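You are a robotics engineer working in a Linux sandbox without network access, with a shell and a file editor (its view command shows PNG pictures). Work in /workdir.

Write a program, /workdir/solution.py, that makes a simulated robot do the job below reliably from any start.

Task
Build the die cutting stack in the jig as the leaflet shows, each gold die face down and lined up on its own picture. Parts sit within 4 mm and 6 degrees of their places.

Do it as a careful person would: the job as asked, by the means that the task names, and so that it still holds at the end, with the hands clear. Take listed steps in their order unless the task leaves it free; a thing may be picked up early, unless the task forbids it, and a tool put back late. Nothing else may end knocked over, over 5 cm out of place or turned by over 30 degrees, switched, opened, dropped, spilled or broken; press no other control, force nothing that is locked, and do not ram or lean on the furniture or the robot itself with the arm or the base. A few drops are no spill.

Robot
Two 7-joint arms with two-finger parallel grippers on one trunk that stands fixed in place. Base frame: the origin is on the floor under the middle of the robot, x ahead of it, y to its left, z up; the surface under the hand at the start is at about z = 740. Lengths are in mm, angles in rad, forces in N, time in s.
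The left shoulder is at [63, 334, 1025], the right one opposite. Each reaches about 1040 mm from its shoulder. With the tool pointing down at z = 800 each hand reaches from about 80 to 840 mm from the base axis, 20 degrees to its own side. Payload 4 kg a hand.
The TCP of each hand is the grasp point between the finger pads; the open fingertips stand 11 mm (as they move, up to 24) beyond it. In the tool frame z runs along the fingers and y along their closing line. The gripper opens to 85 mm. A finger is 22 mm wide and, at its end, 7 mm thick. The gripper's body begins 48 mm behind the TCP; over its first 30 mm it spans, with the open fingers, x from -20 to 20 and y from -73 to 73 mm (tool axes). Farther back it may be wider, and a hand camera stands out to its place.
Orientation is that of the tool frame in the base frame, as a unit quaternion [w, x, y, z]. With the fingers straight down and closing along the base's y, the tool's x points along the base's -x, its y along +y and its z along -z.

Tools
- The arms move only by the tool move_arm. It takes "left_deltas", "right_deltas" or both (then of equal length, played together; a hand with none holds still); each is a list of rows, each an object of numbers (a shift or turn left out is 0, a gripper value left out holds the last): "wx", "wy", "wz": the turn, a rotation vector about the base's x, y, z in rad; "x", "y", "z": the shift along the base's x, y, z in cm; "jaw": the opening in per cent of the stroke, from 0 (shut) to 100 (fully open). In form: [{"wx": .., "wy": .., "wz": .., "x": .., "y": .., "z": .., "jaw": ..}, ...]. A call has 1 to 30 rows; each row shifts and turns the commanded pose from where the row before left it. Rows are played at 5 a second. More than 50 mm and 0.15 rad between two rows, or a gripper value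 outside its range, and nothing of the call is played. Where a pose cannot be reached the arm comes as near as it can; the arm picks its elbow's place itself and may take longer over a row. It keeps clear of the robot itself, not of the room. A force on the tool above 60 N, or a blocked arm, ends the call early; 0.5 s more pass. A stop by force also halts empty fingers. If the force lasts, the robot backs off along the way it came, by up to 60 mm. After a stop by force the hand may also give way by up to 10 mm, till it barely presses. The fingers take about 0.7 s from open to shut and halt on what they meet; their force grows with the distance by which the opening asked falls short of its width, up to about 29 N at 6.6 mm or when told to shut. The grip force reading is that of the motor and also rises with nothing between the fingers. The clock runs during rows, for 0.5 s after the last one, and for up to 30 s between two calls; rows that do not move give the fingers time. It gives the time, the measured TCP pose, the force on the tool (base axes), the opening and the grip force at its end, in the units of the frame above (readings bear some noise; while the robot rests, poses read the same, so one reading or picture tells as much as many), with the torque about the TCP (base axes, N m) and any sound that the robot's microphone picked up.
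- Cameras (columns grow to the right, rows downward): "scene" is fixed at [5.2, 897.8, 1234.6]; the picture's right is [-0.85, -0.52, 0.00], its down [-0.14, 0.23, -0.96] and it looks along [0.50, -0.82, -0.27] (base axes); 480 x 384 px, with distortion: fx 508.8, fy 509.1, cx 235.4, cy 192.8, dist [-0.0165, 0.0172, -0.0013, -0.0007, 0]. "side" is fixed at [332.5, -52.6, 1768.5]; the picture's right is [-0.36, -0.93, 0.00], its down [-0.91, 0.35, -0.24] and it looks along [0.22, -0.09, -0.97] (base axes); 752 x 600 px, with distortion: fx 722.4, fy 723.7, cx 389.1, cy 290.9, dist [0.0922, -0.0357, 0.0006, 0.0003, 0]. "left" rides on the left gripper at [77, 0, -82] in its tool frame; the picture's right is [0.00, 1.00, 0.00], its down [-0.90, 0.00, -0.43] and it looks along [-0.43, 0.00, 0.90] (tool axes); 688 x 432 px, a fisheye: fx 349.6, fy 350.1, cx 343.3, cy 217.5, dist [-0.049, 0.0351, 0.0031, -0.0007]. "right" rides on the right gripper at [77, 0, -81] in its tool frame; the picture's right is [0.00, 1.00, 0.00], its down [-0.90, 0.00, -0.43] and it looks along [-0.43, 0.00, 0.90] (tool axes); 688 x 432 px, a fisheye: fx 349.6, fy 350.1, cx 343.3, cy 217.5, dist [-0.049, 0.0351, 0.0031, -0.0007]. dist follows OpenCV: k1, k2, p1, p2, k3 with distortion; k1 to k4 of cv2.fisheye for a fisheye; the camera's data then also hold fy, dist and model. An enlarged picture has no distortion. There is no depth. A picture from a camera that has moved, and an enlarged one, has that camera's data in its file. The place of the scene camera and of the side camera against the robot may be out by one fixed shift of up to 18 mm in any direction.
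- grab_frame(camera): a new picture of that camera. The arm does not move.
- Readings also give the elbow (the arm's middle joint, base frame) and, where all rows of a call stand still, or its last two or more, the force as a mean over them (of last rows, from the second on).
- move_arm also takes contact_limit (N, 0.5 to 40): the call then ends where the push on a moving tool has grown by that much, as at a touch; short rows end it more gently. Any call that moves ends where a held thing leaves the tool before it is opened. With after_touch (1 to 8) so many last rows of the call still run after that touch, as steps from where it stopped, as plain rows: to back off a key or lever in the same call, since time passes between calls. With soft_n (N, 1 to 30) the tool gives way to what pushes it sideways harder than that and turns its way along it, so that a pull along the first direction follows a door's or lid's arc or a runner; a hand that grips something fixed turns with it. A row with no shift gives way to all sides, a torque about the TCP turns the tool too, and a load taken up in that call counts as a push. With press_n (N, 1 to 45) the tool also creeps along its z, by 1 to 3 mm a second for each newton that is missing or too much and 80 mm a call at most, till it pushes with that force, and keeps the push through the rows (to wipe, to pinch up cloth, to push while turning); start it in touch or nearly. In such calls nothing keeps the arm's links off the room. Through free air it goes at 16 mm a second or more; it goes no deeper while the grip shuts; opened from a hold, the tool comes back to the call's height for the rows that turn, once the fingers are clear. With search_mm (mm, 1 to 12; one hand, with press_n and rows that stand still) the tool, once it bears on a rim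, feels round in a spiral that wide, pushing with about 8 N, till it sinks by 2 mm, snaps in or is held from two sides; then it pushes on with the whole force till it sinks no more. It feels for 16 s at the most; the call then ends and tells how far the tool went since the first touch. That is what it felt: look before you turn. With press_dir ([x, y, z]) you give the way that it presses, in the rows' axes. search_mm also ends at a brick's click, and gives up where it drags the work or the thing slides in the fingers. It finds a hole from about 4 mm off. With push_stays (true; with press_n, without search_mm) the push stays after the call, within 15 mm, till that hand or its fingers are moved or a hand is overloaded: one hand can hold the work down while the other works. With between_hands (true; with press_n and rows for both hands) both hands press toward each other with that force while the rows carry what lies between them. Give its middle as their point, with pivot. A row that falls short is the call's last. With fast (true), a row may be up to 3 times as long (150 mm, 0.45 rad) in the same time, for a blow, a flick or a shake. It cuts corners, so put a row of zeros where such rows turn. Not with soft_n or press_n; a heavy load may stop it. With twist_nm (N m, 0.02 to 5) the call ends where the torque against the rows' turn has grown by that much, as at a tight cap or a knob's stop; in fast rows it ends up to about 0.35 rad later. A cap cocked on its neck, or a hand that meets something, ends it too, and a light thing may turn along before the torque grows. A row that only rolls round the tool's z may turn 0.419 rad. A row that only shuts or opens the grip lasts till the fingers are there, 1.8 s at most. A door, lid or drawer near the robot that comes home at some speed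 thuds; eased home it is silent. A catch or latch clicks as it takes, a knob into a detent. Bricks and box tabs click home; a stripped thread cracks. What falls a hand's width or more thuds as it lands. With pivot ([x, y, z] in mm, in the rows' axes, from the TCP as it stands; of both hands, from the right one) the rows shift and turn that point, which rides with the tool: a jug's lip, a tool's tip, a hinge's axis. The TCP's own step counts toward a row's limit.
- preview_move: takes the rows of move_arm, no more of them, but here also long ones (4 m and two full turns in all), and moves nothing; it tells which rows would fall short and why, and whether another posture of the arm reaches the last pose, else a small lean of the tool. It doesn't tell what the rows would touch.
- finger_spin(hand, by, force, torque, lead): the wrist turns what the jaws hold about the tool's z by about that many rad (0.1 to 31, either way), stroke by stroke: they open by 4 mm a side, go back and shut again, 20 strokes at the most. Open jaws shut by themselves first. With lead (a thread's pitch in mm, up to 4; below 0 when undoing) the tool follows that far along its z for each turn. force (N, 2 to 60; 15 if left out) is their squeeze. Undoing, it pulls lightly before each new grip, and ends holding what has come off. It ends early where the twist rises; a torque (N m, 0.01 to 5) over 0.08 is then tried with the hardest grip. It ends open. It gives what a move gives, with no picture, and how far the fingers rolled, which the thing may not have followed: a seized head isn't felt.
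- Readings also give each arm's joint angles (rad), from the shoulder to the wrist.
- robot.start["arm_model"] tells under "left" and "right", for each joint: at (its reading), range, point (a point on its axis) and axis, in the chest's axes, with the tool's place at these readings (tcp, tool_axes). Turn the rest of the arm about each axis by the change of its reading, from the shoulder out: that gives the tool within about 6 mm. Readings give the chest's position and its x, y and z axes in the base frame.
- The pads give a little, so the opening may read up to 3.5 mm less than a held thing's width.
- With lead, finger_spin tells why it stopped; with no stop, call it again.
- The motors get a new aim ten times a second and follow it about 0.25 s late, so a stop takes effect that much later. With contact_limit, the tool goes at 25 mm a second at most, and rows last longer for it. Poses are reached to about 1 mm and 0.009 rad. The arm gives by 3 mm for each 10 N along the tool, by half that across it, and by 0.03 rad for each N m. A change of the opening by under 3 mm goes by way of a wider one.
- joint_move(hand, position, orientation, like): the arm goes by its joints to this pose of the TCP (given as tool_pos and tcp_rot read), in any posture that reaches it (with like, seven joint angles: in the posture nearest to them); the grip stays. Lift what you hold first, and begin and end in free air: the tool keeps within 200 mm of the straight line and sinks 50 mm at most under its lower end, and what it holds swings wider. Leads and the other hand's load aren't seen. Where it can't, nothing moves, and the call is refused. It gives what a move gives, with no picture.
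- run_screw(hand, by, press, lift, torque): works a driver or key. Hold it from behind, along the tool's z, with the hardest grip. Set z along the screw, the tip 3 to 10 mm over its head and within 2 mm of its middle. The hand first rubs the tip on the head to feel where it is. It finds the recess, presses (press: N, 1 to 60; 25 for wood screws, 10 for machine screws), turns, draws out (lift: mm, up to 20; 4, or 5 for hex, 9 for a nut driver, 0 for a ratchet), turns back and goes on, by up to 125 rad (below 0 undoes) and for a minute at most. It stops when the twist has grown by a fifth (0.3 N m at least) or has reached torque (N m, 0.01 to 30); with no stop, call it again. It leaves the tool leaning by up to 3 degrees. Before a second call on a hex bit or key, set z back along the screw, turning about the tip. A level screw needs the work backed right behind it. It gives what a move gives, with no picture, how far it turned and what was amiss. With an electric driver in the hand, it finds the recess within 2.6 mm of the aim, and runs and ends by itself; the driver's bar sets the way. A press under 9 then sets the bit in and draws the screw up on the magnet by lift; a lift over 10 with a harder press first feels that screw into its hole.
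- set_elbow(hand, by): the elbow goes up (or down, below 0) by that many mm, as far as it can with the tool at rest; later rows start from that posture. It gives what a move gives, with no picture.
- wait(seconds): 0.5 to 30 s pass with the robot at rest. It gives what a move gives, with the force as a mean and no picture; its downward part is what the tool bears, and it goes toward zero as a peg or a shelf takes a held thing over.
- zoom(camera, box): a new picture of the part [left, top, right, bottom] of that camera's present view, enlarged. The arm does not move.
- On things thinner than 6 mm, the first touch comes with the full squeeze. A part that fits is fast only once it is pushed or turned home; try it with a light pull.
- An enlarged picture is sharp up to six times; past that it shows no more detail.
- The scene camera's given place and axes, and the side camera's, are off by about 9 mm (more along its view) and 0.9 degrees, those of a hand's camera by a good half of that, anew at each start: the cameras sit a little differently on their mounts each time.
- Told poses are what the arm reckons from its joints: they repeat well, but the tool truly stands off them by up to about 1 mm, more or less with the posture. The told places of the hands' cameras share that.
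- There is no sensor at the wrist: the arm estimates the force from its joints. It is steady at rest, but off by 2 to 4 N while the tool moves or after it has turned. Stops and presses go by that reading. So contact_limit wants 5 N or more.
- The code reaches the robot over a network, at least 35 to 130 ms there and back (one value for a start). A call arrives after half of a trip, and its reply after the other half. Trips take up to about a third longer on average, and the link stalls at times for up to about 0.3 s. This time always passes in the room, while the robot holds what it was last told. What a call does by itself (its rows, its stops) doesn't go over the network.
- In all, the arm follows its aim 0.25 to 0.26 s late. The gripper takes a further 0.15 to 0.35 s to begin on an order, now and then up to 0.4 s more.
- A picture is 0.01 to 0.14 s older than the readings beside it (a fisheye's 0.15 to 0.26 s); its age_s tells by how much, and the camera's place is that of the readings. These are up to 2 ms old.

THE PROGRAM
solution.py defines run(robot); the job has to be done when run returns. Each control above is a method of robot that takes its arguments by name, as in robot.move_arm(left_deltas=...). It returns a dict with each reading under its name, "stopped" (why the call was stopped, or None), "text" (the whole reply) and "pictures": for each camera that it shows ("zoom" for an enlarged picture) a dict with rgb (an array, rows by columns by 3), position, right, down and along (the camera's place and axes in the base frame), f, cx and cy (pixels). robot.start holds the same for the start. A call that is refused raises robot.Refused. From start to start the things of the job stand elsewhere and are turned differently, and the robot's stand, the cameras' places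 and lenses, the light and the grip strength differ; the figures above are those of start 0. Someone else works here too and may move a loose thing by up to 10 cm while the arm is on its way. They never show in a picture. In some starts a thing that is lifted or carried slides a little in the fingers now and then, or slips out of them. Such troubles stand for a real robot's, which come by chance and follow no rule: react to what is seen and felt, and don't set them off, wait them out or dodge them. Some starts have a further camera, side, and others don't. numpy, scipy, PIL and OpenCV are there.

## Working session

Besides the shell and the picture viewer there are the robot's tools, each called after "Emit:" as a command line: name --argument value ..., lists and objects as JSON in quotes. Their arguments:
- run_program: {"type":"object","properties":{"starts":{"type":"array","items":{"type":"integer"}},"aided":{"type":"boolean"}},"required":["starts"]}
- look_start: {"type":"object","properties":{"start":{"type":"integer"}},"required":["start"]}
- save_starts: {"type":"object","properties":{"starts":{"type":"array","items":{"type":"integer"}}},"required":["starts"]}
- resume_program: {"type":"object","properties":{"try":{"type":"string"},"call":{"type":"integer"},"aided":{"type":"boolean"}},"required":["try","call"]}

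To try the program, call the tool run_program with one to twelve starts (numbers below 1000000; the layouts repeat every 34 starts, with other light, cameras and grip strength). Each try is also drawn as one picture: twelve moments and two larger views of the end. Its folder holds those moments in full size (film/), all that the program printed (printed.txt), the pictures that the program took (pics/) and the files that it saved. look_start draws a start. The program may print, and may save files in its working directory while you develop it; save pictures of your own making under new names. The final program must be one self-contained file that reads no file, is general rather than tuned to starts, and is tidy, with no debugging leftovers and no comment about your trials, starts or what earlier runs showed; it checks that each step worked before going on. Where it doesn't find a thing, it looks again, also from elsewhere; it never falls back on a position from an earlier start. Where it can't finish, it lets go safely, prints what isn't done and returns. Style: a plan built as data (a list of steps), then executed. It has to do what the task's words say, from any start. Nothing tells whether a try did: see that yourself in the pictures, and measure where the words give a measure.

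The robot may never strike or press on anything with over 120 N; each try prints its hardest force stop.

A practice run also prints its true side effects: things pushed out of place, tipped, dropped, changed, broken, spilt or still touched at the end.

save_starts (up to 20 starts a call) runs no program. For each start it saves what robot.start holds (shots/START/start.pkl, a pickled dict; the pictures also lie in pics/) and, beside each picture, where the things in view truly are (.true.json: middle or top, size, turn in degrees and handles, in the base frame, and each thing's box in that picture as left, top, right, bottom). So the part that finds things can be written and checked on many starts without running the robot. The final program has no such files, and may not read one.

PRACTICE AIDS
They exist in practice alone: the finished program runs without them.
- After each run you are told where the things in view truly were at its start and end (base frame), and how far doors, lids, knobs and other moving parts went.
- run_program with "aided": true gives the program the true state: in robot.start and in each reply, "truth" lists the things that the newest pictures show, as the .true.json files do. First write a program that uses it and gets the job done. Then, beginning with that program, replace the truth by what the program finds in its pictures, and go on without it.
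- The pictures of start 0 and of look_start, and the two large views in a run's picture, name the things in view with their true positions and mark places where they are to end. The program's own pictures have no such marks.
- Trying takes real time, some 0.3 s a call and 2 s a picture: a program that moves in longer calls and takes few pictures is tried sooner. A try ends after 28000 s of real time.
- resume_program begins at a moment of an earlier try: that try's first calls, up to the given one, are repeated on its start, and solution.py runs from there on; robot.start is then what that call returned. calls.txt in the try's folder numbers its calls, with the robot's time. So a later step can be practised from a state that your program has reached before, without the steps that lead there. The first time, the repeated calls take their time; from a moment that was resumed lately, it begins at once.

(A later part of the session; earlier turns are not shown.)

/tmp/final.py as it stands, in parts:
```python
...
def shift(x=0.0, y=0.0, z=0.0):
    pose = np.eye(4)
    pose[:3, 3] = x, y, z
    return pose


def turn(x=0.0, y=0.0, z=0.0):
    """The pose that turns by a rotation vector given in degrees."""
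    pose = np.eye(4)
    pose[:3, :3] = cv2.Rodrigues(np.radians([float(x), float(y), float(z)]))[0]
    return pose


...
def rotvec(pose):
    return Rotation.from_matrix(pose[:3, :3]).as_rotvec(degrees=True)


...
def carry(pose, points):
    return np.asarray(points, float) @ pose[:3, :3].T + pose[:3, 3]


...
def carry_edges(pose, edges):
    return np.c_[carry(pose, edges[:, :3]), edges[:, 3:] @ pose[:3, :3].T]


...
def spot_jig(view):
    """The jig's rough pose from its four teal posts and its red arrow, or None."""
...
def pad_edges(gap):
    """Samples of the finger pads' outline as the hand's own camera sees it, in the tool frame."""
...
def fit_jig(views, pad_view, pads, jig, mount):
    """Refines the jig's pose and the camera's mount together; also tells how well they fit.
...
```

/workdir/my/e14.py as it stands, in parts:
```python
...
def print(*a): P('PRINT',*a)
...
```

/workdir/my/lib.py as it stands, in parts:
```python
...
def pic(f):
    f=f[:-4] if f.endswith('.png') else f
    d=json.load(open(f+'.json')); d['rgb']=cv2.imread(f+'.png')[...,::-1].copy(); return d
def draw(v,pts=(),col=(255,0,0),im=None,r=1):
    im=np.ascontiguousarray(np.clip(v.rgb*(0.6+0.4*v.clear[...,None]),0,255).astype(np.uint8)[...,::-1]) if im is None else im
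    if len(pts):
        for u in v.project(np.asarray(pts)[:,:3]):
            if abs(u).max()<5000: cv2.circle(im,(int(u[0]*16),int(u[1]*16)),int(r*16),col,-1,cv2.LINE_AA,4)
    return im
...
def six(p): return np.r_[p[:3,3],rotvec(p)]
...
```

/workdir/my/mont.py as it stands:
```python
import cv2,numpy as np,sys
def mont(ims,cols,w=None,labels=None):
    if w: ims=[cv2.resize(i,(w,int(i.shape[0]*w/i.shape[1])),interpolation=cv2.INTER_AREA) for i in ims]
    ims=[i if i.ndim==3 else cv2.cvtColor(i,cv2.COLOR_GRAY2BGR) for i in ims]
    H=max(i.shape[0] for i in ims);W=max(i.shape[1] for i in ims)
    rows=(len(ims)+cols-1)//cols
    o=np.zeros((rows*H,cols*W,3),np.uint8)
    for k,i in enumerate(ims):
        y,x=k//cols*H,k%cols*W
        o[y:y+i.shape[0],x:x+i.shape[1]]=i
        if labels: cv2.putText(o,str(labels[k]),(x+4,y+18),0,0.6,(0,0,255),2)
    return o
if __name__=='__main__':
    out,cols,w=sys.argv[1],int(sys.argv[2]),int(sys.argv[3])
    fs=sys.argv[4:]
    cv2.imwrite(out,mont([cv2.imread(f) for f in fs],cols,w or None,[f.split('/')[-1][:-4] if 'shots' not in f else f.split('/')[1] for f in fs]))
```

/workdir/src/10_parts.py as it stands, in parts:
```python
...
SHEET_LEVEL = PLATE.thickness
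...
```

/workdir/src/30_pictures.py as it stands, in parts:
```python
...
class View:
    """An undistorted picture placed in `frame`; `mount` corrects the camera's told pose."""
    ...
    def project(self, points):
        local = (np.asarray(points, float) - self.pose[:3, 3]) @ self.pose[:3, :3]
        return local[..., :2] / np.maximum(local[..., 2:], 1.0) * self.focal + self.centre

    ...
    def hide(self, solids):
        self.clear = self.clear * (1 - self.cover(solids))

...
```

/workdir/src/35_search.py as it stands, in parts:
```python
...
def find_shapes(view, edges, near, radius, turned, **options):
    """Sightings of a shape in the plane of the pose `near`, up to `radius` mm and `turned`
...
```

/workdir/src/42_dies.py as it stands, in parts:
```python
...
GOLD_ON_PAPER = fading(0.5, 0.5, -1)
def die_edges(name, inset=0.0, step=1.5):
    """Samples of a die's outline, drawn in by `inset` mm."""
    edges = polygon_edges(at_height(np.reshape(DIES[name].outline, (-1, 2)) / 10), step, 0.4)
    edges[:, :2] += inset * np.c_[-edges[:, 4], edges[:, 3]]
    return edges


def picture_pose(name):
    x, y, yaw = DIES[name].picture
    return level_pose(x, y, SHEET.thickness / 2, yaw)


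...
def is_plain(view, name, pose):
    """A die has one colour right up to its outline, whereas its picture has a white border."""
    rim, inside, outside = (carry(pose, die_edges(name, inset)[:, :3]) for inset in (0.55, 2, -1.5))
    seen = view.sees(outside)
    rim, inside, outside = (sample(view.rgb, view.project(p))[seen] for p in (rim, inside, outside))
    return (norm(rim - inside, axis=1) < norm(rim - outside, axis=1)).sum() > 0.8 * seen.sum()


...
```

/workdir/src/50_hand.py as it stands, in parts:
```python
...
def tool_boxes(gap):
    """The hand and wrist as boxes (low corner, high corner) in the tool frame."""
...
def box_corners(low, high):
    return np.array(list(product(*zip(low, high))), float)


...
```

Emit:
run_program --starts '[306,307,308,309,310,311,312,313,325,326,327,328]'

```text
start 306: the program ran to its end; ended at 624 s after 363 calls; force stops 0; side effects: none; picture: runs/042_start306/film.png
truly, at the start (base frame, mm): green cutting plate middle [595.0, 124.0, 827.0], turned -95.0 degrees; garden topper sheet middle [591.0, 74.0, 826.0], turned -95.0 degrees; wild rose die middle [544.0, -503.0, 776.0], turned -45.0 degrees; butterfly die middle [641.0, -312.0, 776.0], turned -120.0 degrees; tulip die middle [519.0, -435.0, 776.0], turned -45.0 degrees; heart die middle [614.0, -475.0, 776.0], turned -97.0 degrees; teacup die middle [495.0, -368.0, 776.0], turned -35.0 degrees; bow die middle [591.0, -408.0, 776.0], turned -85.0 degrees; bluebird die middle [692.0, -448.0, 776.0], turned -50.0 degrees; oak leaf die middle [566.0, -341.0, 776.0], turned -65.0 degrees; gift tag die middle [667.0, -380.0, 776.0], turned -80.0 degrees; milky shim middle [600.0, 174.0, 827.0], turned -95.0 degrees; green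 cutting plate middle [604.0, 223.0, 827.0], turned -95.0 degrees; die board middle [593.0, -408.0, 758.0], turned -70.0 degrees; plate rack middle [597.0, 146.0, 759.0], turned -95.0 degrees
truly, at the end (base frame, mm): green cutting plate middle [633.0, -110.0, 792.0], turned -90.0 degrees; garden topper sheet middle [632.0, -110.0, 793.0], turned -90.0 degrees; wild rose die middle [680.0, -62.0, 794.0], turned -90.0 degrees; butterfly die middle [680.0, -107.0, 794.0], turned -110.0 degrees; tulip die middle [679.0, -156.0, 794.0], turned -75.0 degrees; heart die middle [632.0, -62.0, 794.0], turned -103.0 degrees; teacup die middle [632.0, -109.0, 794.0], turned -90.0 degrees; bow die middle [632.0, -157.0, 794.0], turned -80.0 degrees; bluebird die middle [585.0, -62.0, 794.0], turned -88.0 degrees; oak leaf die middle [584.0, -107.0, 794.0], turned -126.0 degrees; gift tag die middle [587.0, -156.0, 794.0], turned -66.0 degrees; milky shim middle [634.0, -109.0, 795.0], turned -90.0 degrees; green cutting plate middle [633.0, -109.0, 797.0], turned -90.0 degrees; die board middle [593.0, -408.0, 758.0], turned -70.0 degrees
The stack is built.

start 307: the program ran to its end; ended at 598 s after 322 calls; force stops 0; side effects: none; picture: runs/042_start307/film.png
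truly, at the start (base frame, mm): green cutting plate middle [710.0, 177.0, 827.0], turned -61.0 degrees; garden topper sheet middle [734.0, 133.0, 826.0], turned -61.0 degrees; wild rose die middle [602.0, -402.0, 776.0], turned -66.0 degrees; butterfly die middle [760.0, -259.0, 776.0], turned -141.0 degrees; tulip die middle [603.0, -330.0, 776.0], turned -66.0 degrees; heart die middle [678.0, -401.0, 776.0], turned -118.0 degrees; teacup die middle [604.0, -258.0, 776.0], turned -56.0 degrees; bow die middle [680.0, -330.0, 776.0], turned -106.0 degrees; bluebird die middle [760.0, -404.0, 776.0], turned -71.0 degrees; oak leaf die middle [680.0, -259.0, 776.0], turned -86.0 degrees; gift tag die middle [761.0, -332.0, 776.0], turned -101.0 degrees; milky shim middle [686.0, 221.0, 827.0], turned -61.0 degrees; green cutting plate middle [662.0, 265.0, 827.0], turned -61.0 degrees; plate rack middle [699.0, 196.0, 759.0], turned -61.0 degrees
truly, at the end (base frame, mm): green cutting plate middle [732.0, -109.0, 792.0], turned -90.0 degrees; garden topper sheet middle [734.0, -110.0, 793.0], turned -90.0 degrees; wild rose die middle [782.0, -62.0, 794.0], turned -90.0 degrees; butterfly die middle [781.0, -107.0, 794.0], turned -110.0 degrees; tulip die middle [780.0, -157.0, 794.0], turned -75.0 degrees; heart die middle [732.0, -60.0, 794.0], turned -103.0 degrees; teacup die middle [733.0, -110.0, 794.0], turned -91.0 degrees; bow die middle [733.0, -158.0, 794.0], turned -80.0 degrees; bluebird die middle [685.0, -62.0, 794.0], turned -88.0 degrees; oak leaf die middle [685.0, -108.0, 794.0], turned -126.0 degrees; gift tag die middle [688.0, -155.0, 794.0], turned -65.0 degrees; milky shim middle [733.0, -109.0, 795.0], turned -90.0 degrees; green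 cutting plate middle [733.0, -109.0, 797.0], turned -90.0 degrees
The stack is built.

start 308: the program ran to its end; ended at 606 s after 334 calls; force stops 0; side effects: none; picture: runs/042_start308/film.png
truly, at the start (base frame, mm): green cutting plate middle [685.0, 86.0, 827.0], turned -83.0 degrees; garden topper sheet middle [691.0, 36.0, 826.0], turned -83.0 degrees; wild rose die middle [568.0, -473.0, 776.0], turned -61.0 degrees; butterfly die middle [714.0, -317.0, 776.0], turned -136.0 degrees; tulip die middle [563.0, -402.0, 776.0], turned -61.0 degrees; heart die middle [643.0, -466.0, 776.0], turned -113.0 degrees; teacup die middle [558.0, -330.0, 776.0], turned -51.0 degrees; bow die middle [640.0, -395.0, 776.0], turned -101.0 degrees; bluebird die middle [725.0, -462.0, 776.0], turned -66.0 degrees; oak leaf die middle [634.0, -324.0, 776.0], turned -81.0 degrees; gift tag die middle [721.0, -390.0, 776.0], turned -96.0 degrees; milky shim middle [678.0, 135.0, 827.0], turned -83.0 degrees; green cutting plate middle [672.0, 185.0, 827.0], turned -83.0 degrees; die board middle [642.0, -395.0, 758.0], turned -86.0 degrees
truly, at the end (base frame, mm): green cutting plate middle [633.0, -159.0, 792.0], turned -90.0 degrees; garden topper sheet middle [633.0, -159.0, 793.0], turned -90.0 degrees; wild rose die middle [681.0, -112.0, 794.0], turned -89.0 degrees; butterfly die middle [680.0, -157.0, 794.0], turned -110.0 degrees; tulip die middle [681.0, -206.0, 794.0], turned -75.0 degrees; heart die middle [631.0, -110.0, 794.0], turned -103.0 degrees; teacup die middle [633.0, -160.0, 794.0], turned -91.0 degrees; bow die middle [634.0, -208.0, 794.0], turned -79.0 degrees; bluebird die middle [585.0, -112.0, 794.0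], turned -88.0 degrees; oak leaf die middle [584.0, -158.0, 794.0], turned -127.0 degrees; gift tag die middle [587.0, -205.0, 794.0], turned -65.0 degrees; milky shim middle [634.0, -159.0, 795.0], turned -90.0 degrees; green cutting plate middle [633.0, -159.0, 797.0], turned -90.0 degrees; die board middle [642.0, -395.0, 758.0], turned -86.0 degrees
The stack is built.

start 309: the program ran to its end; ended at 654 s after 387 calls; force stops 0; side effects: none; picture: runs/042_start309/film.png
truly, at the start (base frame, mm): green cutting plate middle [670.0, 105.0, 827.0], turned -86.0 degrees; garden topper sheet middle [673.0, 55.0, 826.0], turned -86.0 degrees; wild rose die middle [544.0, -449.0, 776.0], turned -79.0 degrees; butterfly die middle [731.0, -345.0, 776.0], turned -154.0 degrees; tulip die middle [562.0, -379.0, 776.0], turned -79.0 degrees; heart die middle [618.0, -465.0, 776.0], turned -131.0 degrees; teacup die middle [579.0, -309.0, 776.0], turned -69.0 degrees; bow die middle [637.0, -397.0, 776.0], turned -119.0 degrees; bluebird die middle [698.0, -487.0, 776.0], turned -84.0 degrees; oak leaf die middle [653.0, -327.0, 776.0], turned -99.0 degrees; gift tag die middle [716.0, -416.0, 776.0], turned -114.0 degrees; milky shim middle [667.0, 155.0, 827.0], turned -86.0 degrees; green cutting plate middle [663.0, 205.0, 827.0], turned -86.0 degrees; plate rack middle [668.0, 127.0, 759.0], turned -86.0 degrees; die board middle [639.0, -397.0, 758.0], turned -104.0 degrees
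truly, at the end (base frame, mm): green cutting plate middle [683.0, -109.0, 792.0], turned -90.0 degrees; garden topper sheet middle [684.0, -111.0, 793.0], turned -90.0 degrees; wild rose die middle [731.0, -64.0, 794.0], turned -90.0 degrees; butterfly die middle [733.0, -109.0, 794.0], turned -110.0 degrees; tulip die middle [731.0, -158.0, 794.0], turned -74.0 degrees; heart die middle [682.0, -62.0, 794.0], turned -101.0 degrees; teacup die middle [683.0, -112.0, 794.0], turned -89.0 degrees; bow die middle [683.0, -159.0, 794.0], turned -80.0 degrees; bluebird die middle [636.0, -64.0, 794.0], turned -89.0 degrees; oak leaf die middle [635.0, -109.0, 794.0], turned -127.0 degrees; gift tag die middle [638.0, -158.0, 794.0], turned -65.0 degrees; milky shim middle [684.0, -109.0, 795.0], turned -90.0 degrees; green cutting plate middle [683.0, -109.0, 797.0], turned -90.0 degrees; die board middle [639.0, -397.0, 758.0], turned -104.0 degrees
Trying to set the gift tag die on its picture: the gift tag die is not where it was put
The stack is built.

start 310: the program ran to its end; ended at 618 s after 330 calls; force stops 0; side effects: none; picture: runs/042_start310/film.png
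truly, at the start (base frame, mm): green cutting plate middle [696.0, 66.0, 827.0], turned -111.0 degrees; garden topper sheet middle [678.0, 19.0, 826.0], turned -111.0 degrees; wild rose die middle [551.0, -517.0, 776.0], turned -69.0 degrees; butterfly die middle [718.0, -383.0, 776.0], turned -144.0 degrees; tulip die middle [557.0, -445.0, 776.0], turned -69.0 degrees; heart die middle [627.0, -520.0, 776.0], turned -121.0 degrees; teacup die middle [562.0, -374.0, 776.0], turned -59.0 degrees; bow die middle [634.0, -450.0, 776.0], turned -109.0 degrees; bluebird die middle [709.0, -528.0, 776.0], turned -74.0 degrees; oak leaf die middle [638.0, -378.0, 776.0], turned -89.0 degrees; gift tag die middle [714.0, -456.0, 776.0], turned -104.0 degrees; milky shim middle [714.0, 112.0, 827.0], turned -111.0 degrees; green cutting plate middle [732.0, 159.0, 827.0], turned -111.0 degrees; plate rack middle [704.0, 87.0, 759.0], turned -111.0 degrees; die board middle [635.0, -450.0, 758.0], turned -94.0 degrees
truly, at the end (base frame, mm): green cutting plate middle [733.0, -209.0, 792.0], turned -90.0 degrees; garden topper sheet middle [734.0, -210.0, 793.0], turned -90.0 degrees; wild rose die middle [780.0, -162.0, 794.0], turned -90.0 degrees; butterfly die middle [782.0, -209.0, 794.0], turned -111.0 degrees; tulip die middle [782.0, -257.0, 794.0], turned -74.0 degrees; heart die middle [732.0, -161.0, 794.0], turned -103.0 degrees; teacup die middle [734.0, -210.0, 794.0], turned -89.0 degrees; bow die middle [734.0, -259.0, 794.0], turned -80.0 degrees; bluebird die middle [686.0, -163.0, 794.0], turned -89.0 degrees; oak leaf die middle [686.0, -208.0, 794.0], turned -125.0 degrees; gift tag die middle [690.0, -257.0, 794.0], turned -65.0 degrees; milky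 shim middle [733.0, -209.0, 795.0], turned -90.0 degrees; green cutting plate middle [733.0, -209.0, 797.0], turned -90.0 degrees; die board middle [635.0, -450.0, 758.0], turned -94.0 degrees
The stack is built.

start 311: the program ran to its end; ended at 626 s after 360 calls; force stops 0; side effects: none; picture: runs/042_start311/film.png
truly, at the start (base frame, mm): green cutting plate middle [619.0, 60.0, 827.0], turned -100.0 degrees; garden topper sheet middle [610.0, 10.0, 826.0], turned -100.0 degrees; wild rose die middle [565.0, -537.0, 776.0], turned -77.0 degrees; butterfly die middle [750.0, -429.0, 776.0], turned -152.0 degrees; tulip die middle [581.0, -467.0, 776.0], turned -77.0 degrees; heart die middle [640.0, -551.0, 776.0], turned -129.0 degrees; teacup die middle [597.0, -397.0, 776.0], turned -67.0 degrees; bow die middle [657.0, -483.0, 776.0], turned -117.0 degrees; bluebird die middle [719.0, -571.0, 776.0], turned -82.0 degrees; oak leaf die middle [671.0, -413.0, 776.0], turned -97.0 degrees; gift tag die middle [736.0, -501.0, 776.0], turned -112.0 degrees; milky shim middle [628.0, 109.0, 827.0], turned -100.0 degrees; green cutting plate middle [636.0, 158.0, 827.0], turned -100.0 degrees; plate rack middle [623.0, 82.0, 759.0], turned -100.0 degrees; die board middle [658.0, -483.0, 758.0], turned -102.0 degrees
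truly, at the end (base frame, mm): green cutting plate middle [683.0, -159.0, 792.0], turned -90.0 degrees; garden topper sheet middle [682.0, -159.0, 793.0], turned -90.0 degrees; wild rose die middle [731.0, -111.0, 794.0], turned -90.0 degrees; butterfly die middle [729.0, -156.0, 794.0], turned -109.0 degrees; tulip die middle [729.0, -207.0, 794.0], turned -74.0 degrees; heart die middle [679.0, -110.0, 794.0], turned -103.0 degrees; teacup die middle [684.0, -160.0, 794.0], turned -90.0 degrees; bow die middle [682.0, -208.0, 794.0], turned -80.0 degrees; bluebird die middle [634.0, -112.0, 794.0], turned -88.0 degrees; oak leaf die middle [635.0, -157.0, 794.0], turned -124.0 degrees; gift tag die middle [636.0, -206.0, 794.0], turned -62.0 degrees; milky shim middle [682.0, -159.0, 795.0], turned -90.0 degrees; green cutting plate middle [683.0, -159.0, 797.0], turned -90.0 degrees; die board middle [658.0, -483.0, 758.0], turned -102.0 degrees
The stack is built.

start 312: the program ran to its end; ended at 631 s after 337 calls; force stops 0; side effects: none; picture: runs/042_start312/film.png
truly, at the start (base frame, mm): green cutting plate middle [649.0, 234.0, 827.0], turned -63.0 degrees; garden topper sheet middle [672.0, 189.0, 826.0], turned -63.0 degrees; wild rose die middle [541.0, -431.0, 776.0], turned -74.0 degrees; butterfly die middle [718.0, -311.0, 776.0], turned -149.0 degrees; tulip die middle [552.0, -360.0, 776.0], turned -74.0 degrees; heart die middle [616.0, -440.0, 776.0], turned -126.0 degrees; teacup die middle [563.0, -289.0, 776.0], turned -64.0 degrees; bow die middle [629.0, -371.0, 776.0], turned -114.0 degrees; bluebird die middle [697.0, -455.0, 776.0], turned -79.0 degrees; oak leaf die middle [639.0, -300.0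, 776.0], turned -94.0 degrees; gift tag die middle [709.0, -383.0, 776.0], turned -109.0 degrees; milky shim middle [627.0, 278.0, 827.0], turned -63.0 degrees; green cutting plate middle [605.0, 323.0, 827.0], turned -63.0 degrees; die board middle [630.0, -371.0, 758.0], turned -99.0 degrees; plate rack middle [639.0, 254.0, 759.0], turned -63.0 degrees
truly, at the end (base frame, mm): green cutting plate middle [633.0, -59.0, 792.0], turned -90.0 degrees; garden topper sheet middle [633.0, -61.0, 793.0], turned -90.0 degrees; wild rose die middle [679.0, -11.0, 794.0], turned -90.0 degrees; butterfly die middle [680.0, -58.0, 794.0], turned -110.0 degrees; tulip die middle [681.0, -108.0, 794.0], turned -74.0 degrees; heart die middle [631.0, -11.0, 794.0], turned -104.0 degrees; teacup die middle [632.0, -60.0, 794.0], turned -90.0 degrees; bow die middle [633.0, -110.0, 794.0], turned -79.0 degrees; bluebird die middle [585.0, -13.0, 794.0], turned -88.0 degrees; oak leaf die middle [584.0, -58.0, 794.0], turned -127.0 degrees; gift tag die middle [586.0, -107.0, 794.0], turned -66.0 degrees; milky shim middle [633.0, -59.0, 795.0], turned -90.0 degrees; green cutting plate middle [632.0, -59.0, 797.0], turned -90.0 degrees; die board middle [630.0, -371.0, 758.0], turned -99.0 degrees; ink cube middle [548.0, -660.0, 750.0], turned -100.0 degrees; plate rack middle [639.0, 254.0, 759.0], turned -64.0 degrees
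The stack is built.

start 313: the program ran to its end; ended at 616 s after 334 calls; force stops 0; side effects: none; picture: runs/042_start313/film.png
truly, at the start (base frame, mm): green cutting plate middle [713.0, 86.0, 827.0], turned -80.0 degrees; garden topper sheet middle [721.0, 36.0, 826.0], turned -80.0 degrees; wild rose die middle [583.0, -547.0, 776.0], turned -47.0 degrees; butterfly die middle [688.0, -361.0, 776.0], turned -122.0 degrees; tulip die middle [561.0, -478.0, 776.0], turned -47.0 degrees; heart die middle [654.0, -522.0, 776.0], turned -99.0 degrees; teacup die middle [540.0, -409.0, 776.0], turned -37.0 degrees; bow die middle [635.0, -454.0, 776.0], turned -87.0 degrees; bluebird die middle [733.0, -499.0, 776.0], turned -52.0 degrees; oak leaf die middle [612.0, -386.0, 776.0], turned -67.0 degrees; gift tag die middle [712.0, -430.0, 776.0], turned -82.0 degrees; milky shim middle [704.0, 135.0, 827.0], turned -80.0 degrees; green cutting plate middle [695.0, 184.0, 827.0], turned -80.0 degrees; die board middle [636.0, -454.0, 758.0], turned -72.0 degrees
truly, at the end (base frame, mm): green cutting plate middle [683.0, -160.0, 792.0], turned -90.0 degrees; garden topper sheet middle [683.0, -160.0, 793.0], turned -90.0 degrees; wild rose die middle [730.0, -112.0, 794.0], turned -90.0 degrees; butterfly die middle [731.0, -158.0, 794.0], turned -109.0 degrees; tulip die middle [731.0, -208.0, 794.0], turned -74.0 degrees; heart die middle [682.0, -112.0, 794.0], turned -104.0 degrees; teacup die middle [682.0, -159.0, 794.0], turned -90.0 degrees; bow die middle [683.0, -209.0, 794.0], turned -80.0 degrees; bluebird die middle [635.0, -112.0, 794.0], turned -88.0 degrees; oak leaf die middle [634.0, -158.0, 794.0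], turned -125.0 degrees; gift tag die middle [637.0, -207.0, 794.0], turned -66.0 degrees; milky shim middle [683.0, -159.0, 795.0], turned -90.0 degrees; green cutting plate middle [684.0, -159.0, 797.0], turned -90.0 degrees; die board middle [636.0, -454.0, 758.0], turned -72.0 degrees
The stack is built.

start 325: the program ran to its end; ended at 663 s after 362 calls; force stops 0; side effects: none; picture: runs/042_start325/film.png
truly, at the start (base frame, mm): green cutting plate middle [675.0, 155.0, 827.0], turned -98.0 degrees; garden topper sheet middle [667.0, 105.0, 826.0], turned -98.0 degrees; wild rose die middle [572.0, -469.0, 776.0], turned -88.0 degrees; butterfly die middle [774.0, -398.0, 776.0], turned -163.0 degrees; tulip die middle [601.0, -403.0, 776.0], turned -88.0 degrees; heart die middle [642.0, -497.0, 776.0], turned -140.0 degrees; teacup die middle [630.0, -337.0, 776.0], turned -78.0 degrees; bow die middle [672.0, -433.0, 776.0], turned -128.0 degrees; bluebird die middle [716.0, -532.0, 776.0], turned -93.0 degrees; oak leaf die middle [700.0, -367.0, 776.0], turned -108.0 degrees; gift tag die middle [746.0, -466.0, 776.0], turned -123.0 degrees; milky shim middle [682.0, 204.0, 827.0], turned -98.0 degrees; green cutting plate middle [689.0, 254.0, 827.0], turned -98.0 degrees; die board middle [673.0, -434.0, 758.0], turned -113.0 degrees; plate rack middle [678.0, 177.0, 759.0], turned -98.0 degrees
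truly, at the end (base frame, mm): green cutting plate middle [683.0, -110.0, 792.0], turned -90.0 degrees; garden topper sheet middle [683.0, -110.0, 793.0], turned -90.0 degrees; wild rose die middle [731.0, -62.0, 794.0], turned -90.0 degrees; butterfly die middle [731.0, -109.0, 794.0], turned -110.0 degrees; tulip die middle [730.0, -158.0, 794.0], turned -74.0 degrees; heart die middle [680.0, -61.0, 794.0], turned -103.0 degrees; teacup die middle [683.0, -111.0, 794.0], turned -90.0 degrees; bow die middle [682.0, -159.0, 794.0], turned -80.0 degrees; bluebird die middle [635.0, -62.0, 794.0], turned -90.0 degrees; oak leaf die middle [635.0, -108.0, 794.0], turned -125.0 degrees; gift tag die middle [636.0, -156.0, 794.0], turned -63.0 degrees; milky shim middle [683.0, -109.0, 795.0], turned -90.0 degrees; green cutting plate middle [682.0, -109.0, 797.0], turned -90.0 degrees; die board middle [673.0, -434.0, 758.0], turned -113.0 degrees
The stack is built.

start 326: the program ran to its end; ended at 655 s after 359 calls; force stops 0; side effects: none; picture: runs/042_start326/film.png
truly, at the start (base frame, mm): green cutting plate middle [698.0, 213.0, 827.0], turned -90.0 degrees; garden topper sheet middle [698.0, 163.0, 826.0], turned -90.0 degrees; wild rose die middle [531.0, -435.0, 776.0], turned -54.0 degrees; butterfly die middle [657.0, -263.0, 776.0], turned -129.0 degrees; tulip die middle [517.0, -364.0, 776.0], turned -54.0 degrees; heart die middle [604.0, -419.0, 776.0], turned -106.0 degrees; teacup die middle [504.0, -294.0, 776.0], turned -44.0 degrees; bow die middle [593.0, -349.0, 776.0], turned -94.0 degrees; bluebird die middle [685.0, -405.0, 776.0], turned -59.0 degrees; oak leaf die middle [579.0, -279.0, 776.0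], turned -74.0 degrees; gift tag die middle [672.0, -334.0, 776.0], turned -89.0 degrees; milky shim middle [698.0, 263.0, 827.0], turned -90.0 degrees; green cutting plate middle [698.0, 313.0, 827.0], turned -90.0 degrees; die board middle [594.0, -349.0, 758.0], turned -79.0 degrees
truly, at the end (base frame, mm): green cutting plate middle [633.0, -59.0, 792.0], turned -90.0 degrees; garden topper sheet middle [632.0, -60.0, 793.0], turned -90.0 degrees; wild rose die middle [680.0, -11.0, 794.0], turned -90.0 degrees; butterfly die middle [680.0, -57.0, 794.0], turned -109.0 degrees; tulip die middle [679.0, -108.0, 794.0], turned -74.0 degrees; heart die middle [629.0, -11.0, 794.0], turned -102.0 degrees; teacup die middle [633.0, -61.0, 794.0], turned -90.0 degrees; bow die middle [632.0, -109.0, 794.0], turned -80.0 degrees; bluebird die middle [584.0, -12.0, 794.0], turned -88.0 degrees; oak leaf die middle [583.0, -58.0, 794.0], turned -127.0 degrees; gift tag die middle [585.0, -106.0, 794.0], turned -63.0 degrees; milky shim middle [634.0, -59.0, 795.0], turned -90.0 degrees; green cutting plate middle [633.0, -59.0, 797.0], turned -90.0 degrees; die board middle [594.0, -349.0, 758.0], turned -79.0 degrees; ink cube middle [548.0, -660.0, 750.0], turned -100.0 degrees
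The stack is built.

start 327: the program ran to its end; ended at 641 s after 358 calls; force stops 0; side effects: none; picture: runs/042_start327/film.png
truly, at the start (base frame, mm): green cutting plate middle [661.0, 120.0, 827.0], turned -108.0 degrees; garden topper sheet middle [645.0, 73.0, 826.0], turned -108.0 degrees; wild rose die middle [530.0, -551.0, 776.0], turned -55.0 degrees; butterfly die middle [659.0, -381.0, 776.0], turned -130.0 degrees; tulip die middle [517.0, -480.0, 776.0], turned -55.0 degrees; heart die middle [604.0, -535.0, 776.0], turned -107.0 degrees; teacup die middle [505.0, -409.0, 776.0], turned -45.0 degrees; bow die middle [593.0, -465.0, 776.0], turned -95.0 degrees; bluebird die middle [685.0, -523.0, 776.0], turned -60.0 degrees; oak leaf die middle [580.0, -395.0, 776.0], turned -75.0 degrees; gift tag die middle [673.0, -452.0, 776.0], turned -90.0 degrees; milky shim middle [677.0, 168.0, 827.0], turned -108.0 degrees; green cutting plate middle [693.0, 215.0, 827.0], turned -108.0 degrees; die board middle [595.0, -466.0, 758.0], turned -80.0 degrees; plate rack middle [668.0, 141.0, 759.0], turned -108.0 degrees
truly, at the end (base frame, mm): green cutting plate middle [633.0, -159.0, 792.0], turned -90.0 degrees; garden topper sheet middle [633.0, -160.0, 793.0], turned -90.0 degrees; wild rose die middle [681.0, -111.0, 794.0], turned -90.0 degrees; butterfly die middle [681.0, -158.0, 794.0], turned -110.0 degrees; tulip die middle [681.0, -208.0, 794.0], turned -74.0 degrees; heart die middle [631.0, -112.0, 794.0], turned -102.0 degrees; teacup die middle [634.0, -160.0, 794.0], turned -90.0 degrees; bow die middle [633.0, -209.0, 794.0], turned -80.0 degrees; bluebird die middle [584.0, -114.0, 794.0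], turned -88.0 degrees; oak leaf die middle [585.0, -158.0, 794.0], turned -124.0 degrees; gift tag die middle [587.0, -207.0, 794.0], turned -63.0 degrees; milky shim middle [633.0, -159.0, 795.0], turned -90.0 degrees; green cutting plate middle [633.0, -159.0, 797.0], turned -90.0 degrees; die board middle [595.0, -466.0, 758.0], turned -80.0 degrees
The stack is built.

start 328: the program ran to its end; ended at 613 s after 330 calls; force stops 0; side effects: none; picture: runs/042_start328/film.png
truly, at the start (base frame, mm): green cutting plate middle [599.0, 152.0, 827.0], turned -94.0 degrees; garden topper sheet middle [596.0, 102.0, 826.0], turned -94.0 degrees; wild rose die middle [410.0, -422.0, 776.0], turned -81.0 degrees; butterfly die middle [601.0, -327.0, 776.0], turned -156.0 degrees; tulip die middle [430.0, -353.0, 776.0], turned -81.0 degrees; heart die middle [483.0, -441.0, 776.0], turned -133.0 degrees; teacup die middle [451.0, -284.0, 776.0], turned -71.0 degrees; bow die middle [505.0, -374.0, 776.0], turned -121.0 degrees; bluebird die middle [561.0, -467.0, 776.0], turned -86.0 degrees; oak leaf die middle [524.0, -305.0, 776.0], turned -101.0 degrees; gift tag die middle [582.0, -397.0, 776.0], turned -116.0 degrees; milky shim middle [603.0, 202.0, 827.0], turned -94.0 degrees; green cutting plate middle [606.0, 252.0, 827.0], turned -94.0 degrees; plate rack middle [601.0, 175.0, 759.0], turned -94.0 degrees; die board middle [506.0, -375.0, 758.0], turned -106.0 degrees; die stack leaflet middle [846.0, -77.0, 873.0], turned -90.0 degrees
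truly, at the end (base frame, mm): green cutting plate middle [583.0, -59.0, 792.0], turned -90.0 degrees; garden topper sheet middle [583.0, -59.0, 793.0], turned -90.0 degrees; wild rose die middle [632.0, -12.0, 794.0], turned -90.0 degrees; butterfly die middle [630.0, -57.0, 794.0], turned -111.0 degrees; tulip die middle [630.0, -107.0, 794.0], turned -76.0 degrees; heart die middle [582.0, -10.0, 794.0], turned -104.0 degrees; teacup die middle [583.0, -61.0, 794.0], turned -90.0 degrees; bow die middle [583.0, -109.0, 794.0], turned -79.0 degrees; bluebird die middle [536.0, -12.0, 794.0], turned -89.0 degrees; oak leaf die middle [535.0, -57.0, 794.0], turned -127.0 degrees; gift tag die middle [537.0, -105.0, 794.0], turned -63.0 degrees; milky shim middle [584.0, -59.0, 795.0], turned -90.0 degrees; green cutting plate middle [582.0, -59.0, 797.0], turned -90.0 degrees; die board middle [506.0, -375.0, 758.0], turned -106.0 degrees; ink cube middle [498.0, -660.0, 750.0], turned -100.0 degrees
The stack is built.
```

```bash
cd /workdir && ls runs/042_start309 && cat runs/042_start309/printed.txt && sed -n 215,300p runs/042_start309/calls.txt | cut -c1-110; ls runs/042_start309/pics | grep png | tr '\n' ' '
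```

```text
calls.txt
film
film.png
pics
printed.txt
solution.py
Trying to set the gift tag die on its picture: the gift tag die is not where it was put
The stack is built.
215 373.4 s move_arm
216 373.4 s zoom
217 374.7 s move_arm
218 376.8 s move_arm
219 376.8 s zoom
220 378.9 s move_arm
221 380.1 s move_arm
222 381.8 s move_arm
223 381.9 s zoom
224 384.7 s move_arm
225 386.3 s move_arm
226 387.9 s move_arm
227 389.3 s move_arm
228 390.4 s move_arm
229 392.2 s move_arm
230 392.2 s zoom
231 393.9 s move_arm
232 393.9 s zoom
233 396.0 s move_arm
234 396.1 s zoom
235 398.2 s move_arm
236 398.2 s zoom
237 400.1 s move_arm
238 401.2 s move_arm
239 402.9 s move_arm
240 408.1 s joint_move
241 409.2 s move_arm
242 410.4 s move_arm
243 411.5 s move_arm
244 414.9 s joint_move
245 417.1 s move_arm
246 417.1 s zoom
247 419.6 s move_arm
248 419.7 s zoom
249 422.5 s move_arm
250 422.5 s zoom
251 425.6 s move_arm
252 425.6 s zoom
253 429.4 s move_arm
254 429.5 s zoom
255 430.2 s zoom
256 432.2 s move_arm
257 433.8 s move_arm
258 435.6 s move_arm
259 436.7 s move_arm
260 437.9 s move_arm
261 439.2 s move_arm
262 440.9 s move_arm
263 441.0 s zoom
264 444.2 s move_arm
265 444.3 s zoom
266 447.8 s move_arm
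267 447.9 s zoom
268 449.1 s move_arm
269 451.1 s move_arm
270 451.1 s zoom
271 453.0 s move_arm
272 454.1 s move_arm
273 455.9 s move_arm
274 455.9 s zoom
275 458.6 s move_arm
276 460.0 s move_arm
277 461.6 s move_arm
278 463.2 s move_arm
279 464.5 s move_arm
280 466.1 s move_arm
281 466.1 s zoom
282 470.3 s move_arm
283 470.3 s zoom
284 471.6 s move_arm
285 473.5 s move_arm
286 473.6 s zoom
287 476.0 s move_arm
288 477.1 s move_arm
289 478.9 s move_arm
290 478.9 s zoom
291 482.8 s move_arm
292 484.4 s move_arm
293 486.0 s move_arm
294 487.6 s move_arm
295 488.9 s move_arm
296 490.5 s move_arm
297 490.5 s zoom
298 492.1 s move_arm
299 492.2 s zoom
300 493.2 s zoom
000_left.png 000_right.png 000_scene.png 000_side.png 007_zoom.png 010_zoom.png 012_zoom.png 015_zoom.png 017_zoom.png 020_zoom.png 022_zoom.png 026_zoom.png 029_zoom.png 032_zoom.png 034_zoom.png 037_zoom.png 039_zoom.png 045_zoom.png 046_zoom.png 048_zoom.png 049_zoom.png 052_zoom.png 053_zoom.png 060_zoom.png 069_zoom.png 079_zoom.png 080_zoom.png 091_zoom.png 092_zoom.png 095_zoom.png 096_zoom.png 098_zoom.png 099_zoom.png 105_zoom.png 114_zoom.png 124_zoom.png 134_zoom.png 136_zoom.png 139_zoom.png 142_zoom.png 146_zoom.png 154_zoom.png 156_zoom.png 160_zoom.png 164_zoom.png 172_zoom.png 174_zoom.png 177_zoom.png 182_zoom.png 189_zoom.png 192_zoom.png 195_zoom.png 199_zoom.png 207_zoom.png 215_zoom.png 218_zoom.png 221_zoom.png 225_zoom.png 233_zoom.png 235_zoom.png 238_zoom.png 242_zoom.png 250_zoom.png 252_zoom.png 255_zoom.png 259_zoom.png 267_zoom.png 269_zoom.png 271_zoom.png 273_zoom.png 284_zoom.png 286_zoom.png 288_zoom.png 290_zoom.png 292_zoom.png 293_zoom.png 302_zoom.png 304_zoom.png 306_zoom.png 309_zoom.png 314_zoom.png 321_zoom.png 323_zoom.png 326_zoom.png 331_zoom.png 338_zoom.png 340_zoom.png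 341_zoom.png 343_zoom.png 344_zoom.png 353_zoom.png 356_zoom.png 357_zoom.png 359_zoom.png 360_zoom.png 362_zoom.png 363_zoom.png 369_zoom.png 376_zoom.png 385_zoom.png 386_zoom.png 390_zoom.png 391_zoom.png 393_zoom.png 394_zoom.png 396_zoom.png 397_zoom.png 403_zoom.png 410_zoom.png 419_zoom.png 420_zoom.png 423_zoom.png 425_zoom.png 
```

View /workdir/runs/042_start309/film.png

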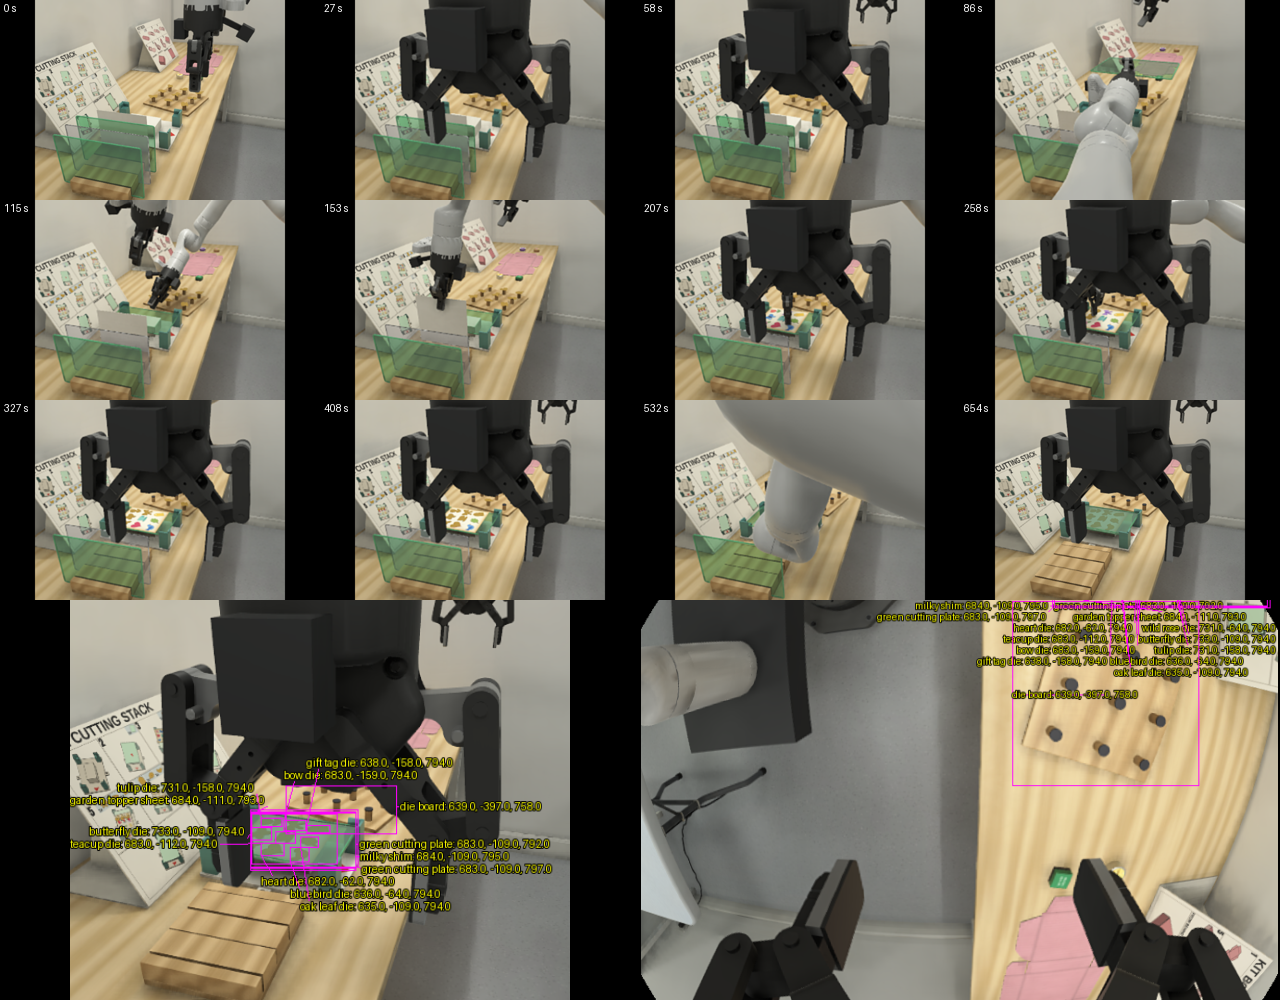

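```bash
cd /workdir && python3 -c "
from PIL import Image
n=[255,259,267,269,271,273,292,293,302]
W=Image.new('RGB',(1260,1080))
for i,k in enumerate(n):
    im=Image.open(f'runs/042_start309/pics/{k}_zoom.png'); im.thumbnail((420,360)); W.paste(im,(420*(i%3),360*(i//3)))
W.save('my/m.png')"; cat my/lib.py | head -60
```

```text
import glob,pickle,json,sys,re,time
sys.path.insert(0,'/workdir/my')
for _f in sorted(glob.glob('/workdir/src/*.py')): exec(compile(open(_f).read(),_f,'exec'))
from mont import mont
np.set_printoptions(precision=2, suppress=True, linewidth=170)
def pic(f):
    f=f[:-4] if f.endswith('.png') else f
    d=json.load(open(f+'.json')); d['rgb']=cv2.imread(f+'.png')[...,::-1].copy(); return d
def draw(v,pts=(),col=(255,0,0),im=None,r=1):
    im=np.ascontiguousarray(np.clip(v.rgb*(0.6+0.4*v.clear[...,None]),0,255).astype(np.uint8)[...,::-1]) if im is None else im
    if len(pts):
        for u in v.project(np.asarray(pts)[:,:3]):
            if abs(u).max()<5000: cv2.circle(im,(int(u[0]*16),int(u[1]*16)),int(r*16),col,-1,cv2.LINE_AA,4)
    return im
def undist(d,f=None,size=None):
    K=np.array([[d['f'],0,d['cx']],[0,d['fy'],d['cy']],[0,0,1.]]); h,w=d['rgb'].shape[:2]; f=f or d['f']; w,h=size or (w,h)
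    N=np.array([[f,0,w/2],[0,f,h/2],[0,0,1.]])
    m=(cv2.fisheye.initUndistortRectifyMap if d['model']=='fisheye' else cv2.initUndistortRectifyMap)(K,np.array(d['dist'],float),np.eye(3),N,(w,h),cv2.CV_32FC1)
    return dict(d,rgb=cv2.remap(d['rgb'],*m,cv2.INTER_LINEAR),f=f,cx=w/2,cy=h/2)
def truth(s):
    th={}
    for c in ['side','scene','left','right']:
        for t in json.load(open(f'/workdir/shots/{s}/pics/000_{c}.true.json'))['things']: th[(t['name'],tuple(t['centre']))]=t
    return list(th.values())
def six(p): return np.r_[p[:3,3],rotvec(p)]
def logof(run): return pickle.load(open(f'/workdir/runs/{run}/log.pkl','rb'))
def cal_of(run):
    o={}
    for l in open(f'runs/{run}/log.txt'):
        if l.startswith(('right [','left [')):
            a,b=[np.array(x.split(),float) for x in re.findall(r'\[(.*?)\]',l)]; o[l.split()[0]]=(nudge(a),nudge(b))
    return o
DEBUG=SHOW=TRUTH=lambda *a:None

class Run:
    "views of a dev run by call number"
    def __init__(s,run):
        s.d=glob.glob(f'/workdir/runs/{run}')[0]; s.rec=pickle.load(open(s.d+'/rec.pkl','rb')); s.S=pickle.load(open(s.d+'/states.pkl','rb'))
        s.z=dict(zip([i for i,r in enumerate(s.rec,1) if r[0]=='zoom'],sorted(glob.glob(s.d+'/pics/*_zoom.png'),key=lambda f:int(f.split('/')[-1].split('_')[0]))))
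    def state(s,n): return s.S[max(c for c in s.S if c<n)]
    def reading(s,n): return next(r[2] for r in s.rec[:n][::-1] if 'time_s' in r[2])
    def hand(s,n,side):
        h=Hand.__new__(Hand); h.side=side; h.frame,h.mount,_=s.state(n)['hands'][side]; h.note(s.reading(n)); return h
    def view(s,n):
        side=s.rec[n-1][1]['camera']; h=s.hand(n,side); o=s.hand(n,'left' if side=='right' else 'right')
        v=View(pic(s.z[n]),h.mount,h.frame); own=h.solids(); v.hide([own[1]]+own[4:]+o.solids(3.0)); return v
    def truth(s,n,name): return [t for t in s.rec[n-1][2].get('truth',[]) if name in t['name']]
```

View /workdir/my/m.png

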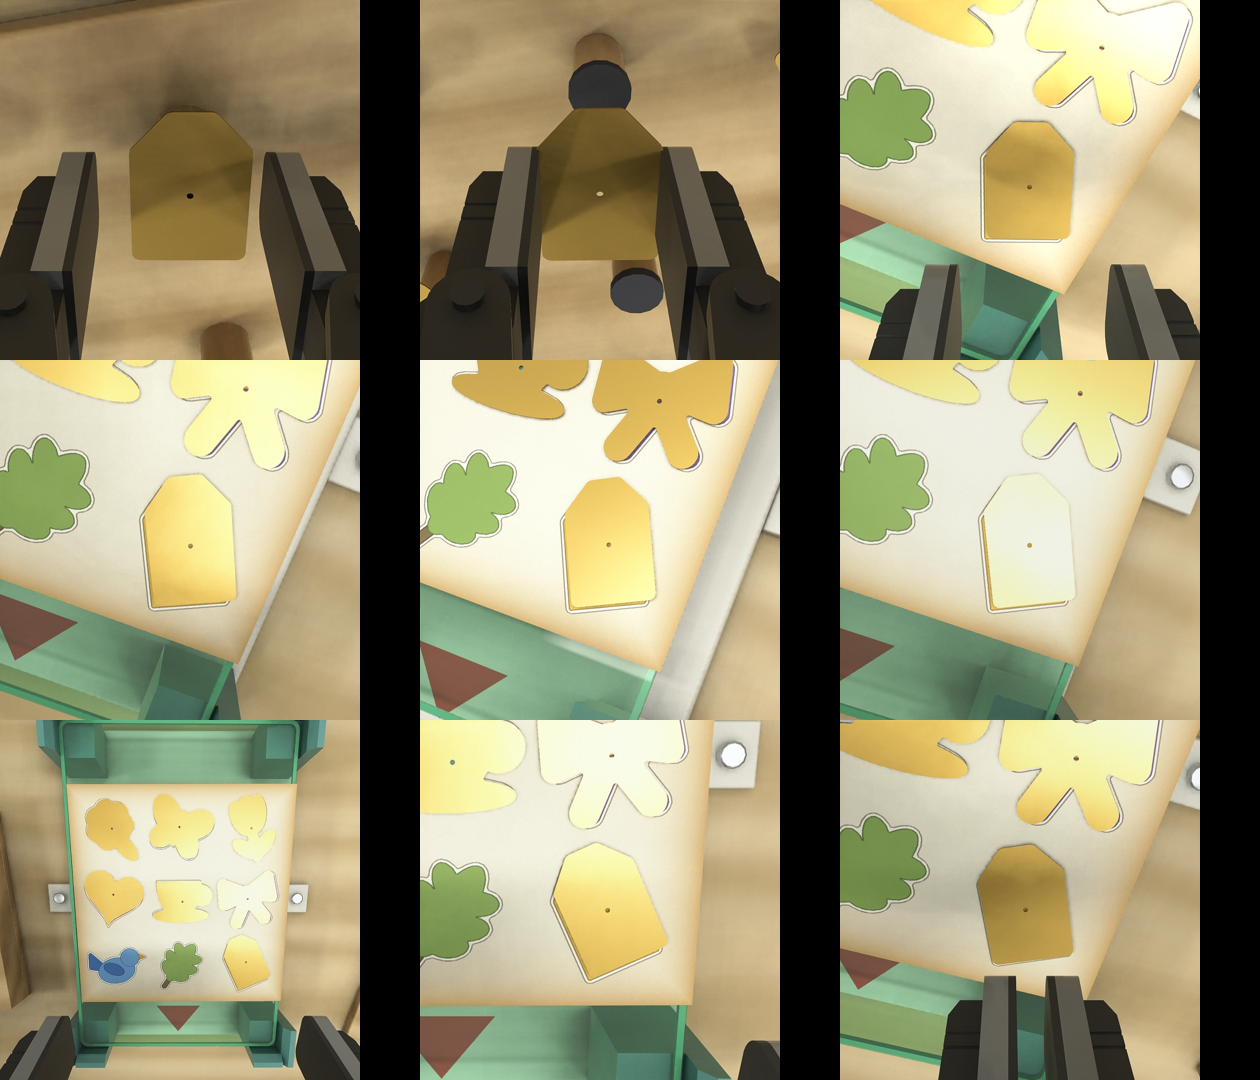

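```bash
cd /workdir && cat > my/fin.py <<'E'
# calibration of the right camera of a stripped run, from its pictures
from lib import *
def cal(run):
    d=f'/workdir/runs/{run}/pics/'; fs=sorted(glob.glob(d+'*_zoom.png'))
    jig=spot_jig(View(pic(fs[0])))
    camera=shift(77,0,-81)@turn(*rotvec(np.array([[0,1,0],[-.9026,0,-.4305],[-.4305,0,.9026]]).T))
    views=[]
    for f in fs[1:6]:
        v=View(pic(f)); own=[carry(v.pose@inv(camera),box_corners(l-2,h+2)) for l,h in tool_boxes(85)]; v.hide([own[1]]+own[4:]); views.append(v)
    pv=View(pic(fs[6])); 
    jig,mount,sh=fit_jig(views,pv,carry_edges(pv.pose@inv(camera),pad_edges(30)),jig,np.eye(4))
    return jig,mount
E
cat > my/t.py <<'E'
from fin import *
jig,mount=cal('042_start309'); print(six(jig),six(mount))
goal=shift(0.8,-0.8,SHEET_LEVEL+.15)@picture_pose('gift tag')@shift(z=.8)
ims=[]
for k in [267,269,271,273,293,302]:
    v=View(pic(f'runs/042_start309/pics/{k}_zoom.png'),mount,jig)
    S=find_shapes(v,die_edges('gift tag'),goal,30,180,strength=GOLD_ON_PAPER)
    for s in S: print(k,six(inv(goal)@s.pose)[[0,1,5]],round(s.share,2),is_plain(v,'gift tag',s.pose))
    im=draw(v,carry(S[0].pose,die_edges('gift tag')[:,:3])); c=v.project(goal[:3,3]).astype(int); ims.append(im[c[1]-150:c[1]+150,c[0]-150:c[0]+150])
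cv2.imwrite('my/m.png',cv2.resize(np.vstack([np.hstack(ims[:3]),np.hstack(ims[3:])]),None,fx=1.4,fy=1.4))
E
python3 my/t.py
```

```text
[ 684.16 -110.82  789.52   -0.     -0.     -0.09] [-4.75  0.03 -3.29 -0.1   0.2  -0.  ]
267 [2.28 1.3  0.25] 0.58 True
267 [ 1.07  0.49 -0.52] 0.56 True
267 [   2.38   -6.11 -179.77] 0.39 True
267 [   2.37  -10.51 -175.11] 0.19 True
269 [2.16 1.22 0.27] 0.57 True
269 [2.16 1.23 0.27] 0.57 True
269 [ 6.78  2.38 46.77] 0.21 False
269 [   5.44   -0.4  -148.5 ] 0.17 False
271 [1.8  1.64 0.38] 0.56 True
271 [1.8  1.65 0.38] 0.56 True
271 [ 0.7   0.3  -0.17] 0.55 True
271 [   1.92   -5.93 -179.48] 0.37 True
273 [0.59 0.23 0.  ] 0.56 False
273 [ 0.6   0.22 -0.02] 0.56 False
273 [  0.64  -6.78 179.62] 0.27 False
273 [  0.67  -8.64 179.78] 0.27 False
293 [2.2  1.19 0.62] 0.82 True
293 [2.16 0.63 0.42] 0.79 True
293 [   2.37   -6.29 -179.47] 0.56 True
293 [ 1.12  0.44 -0.43] 0.56 True
302 [ 0.21  0.35 -0.32] 1.0 True
302 [ 0.19  0.33 -0.35] 1.0 True
302 [ 0.22  0.38 -0.31] 1.0 True
302 [  0.27  -7.18 179.8 ] 0.61 True
```

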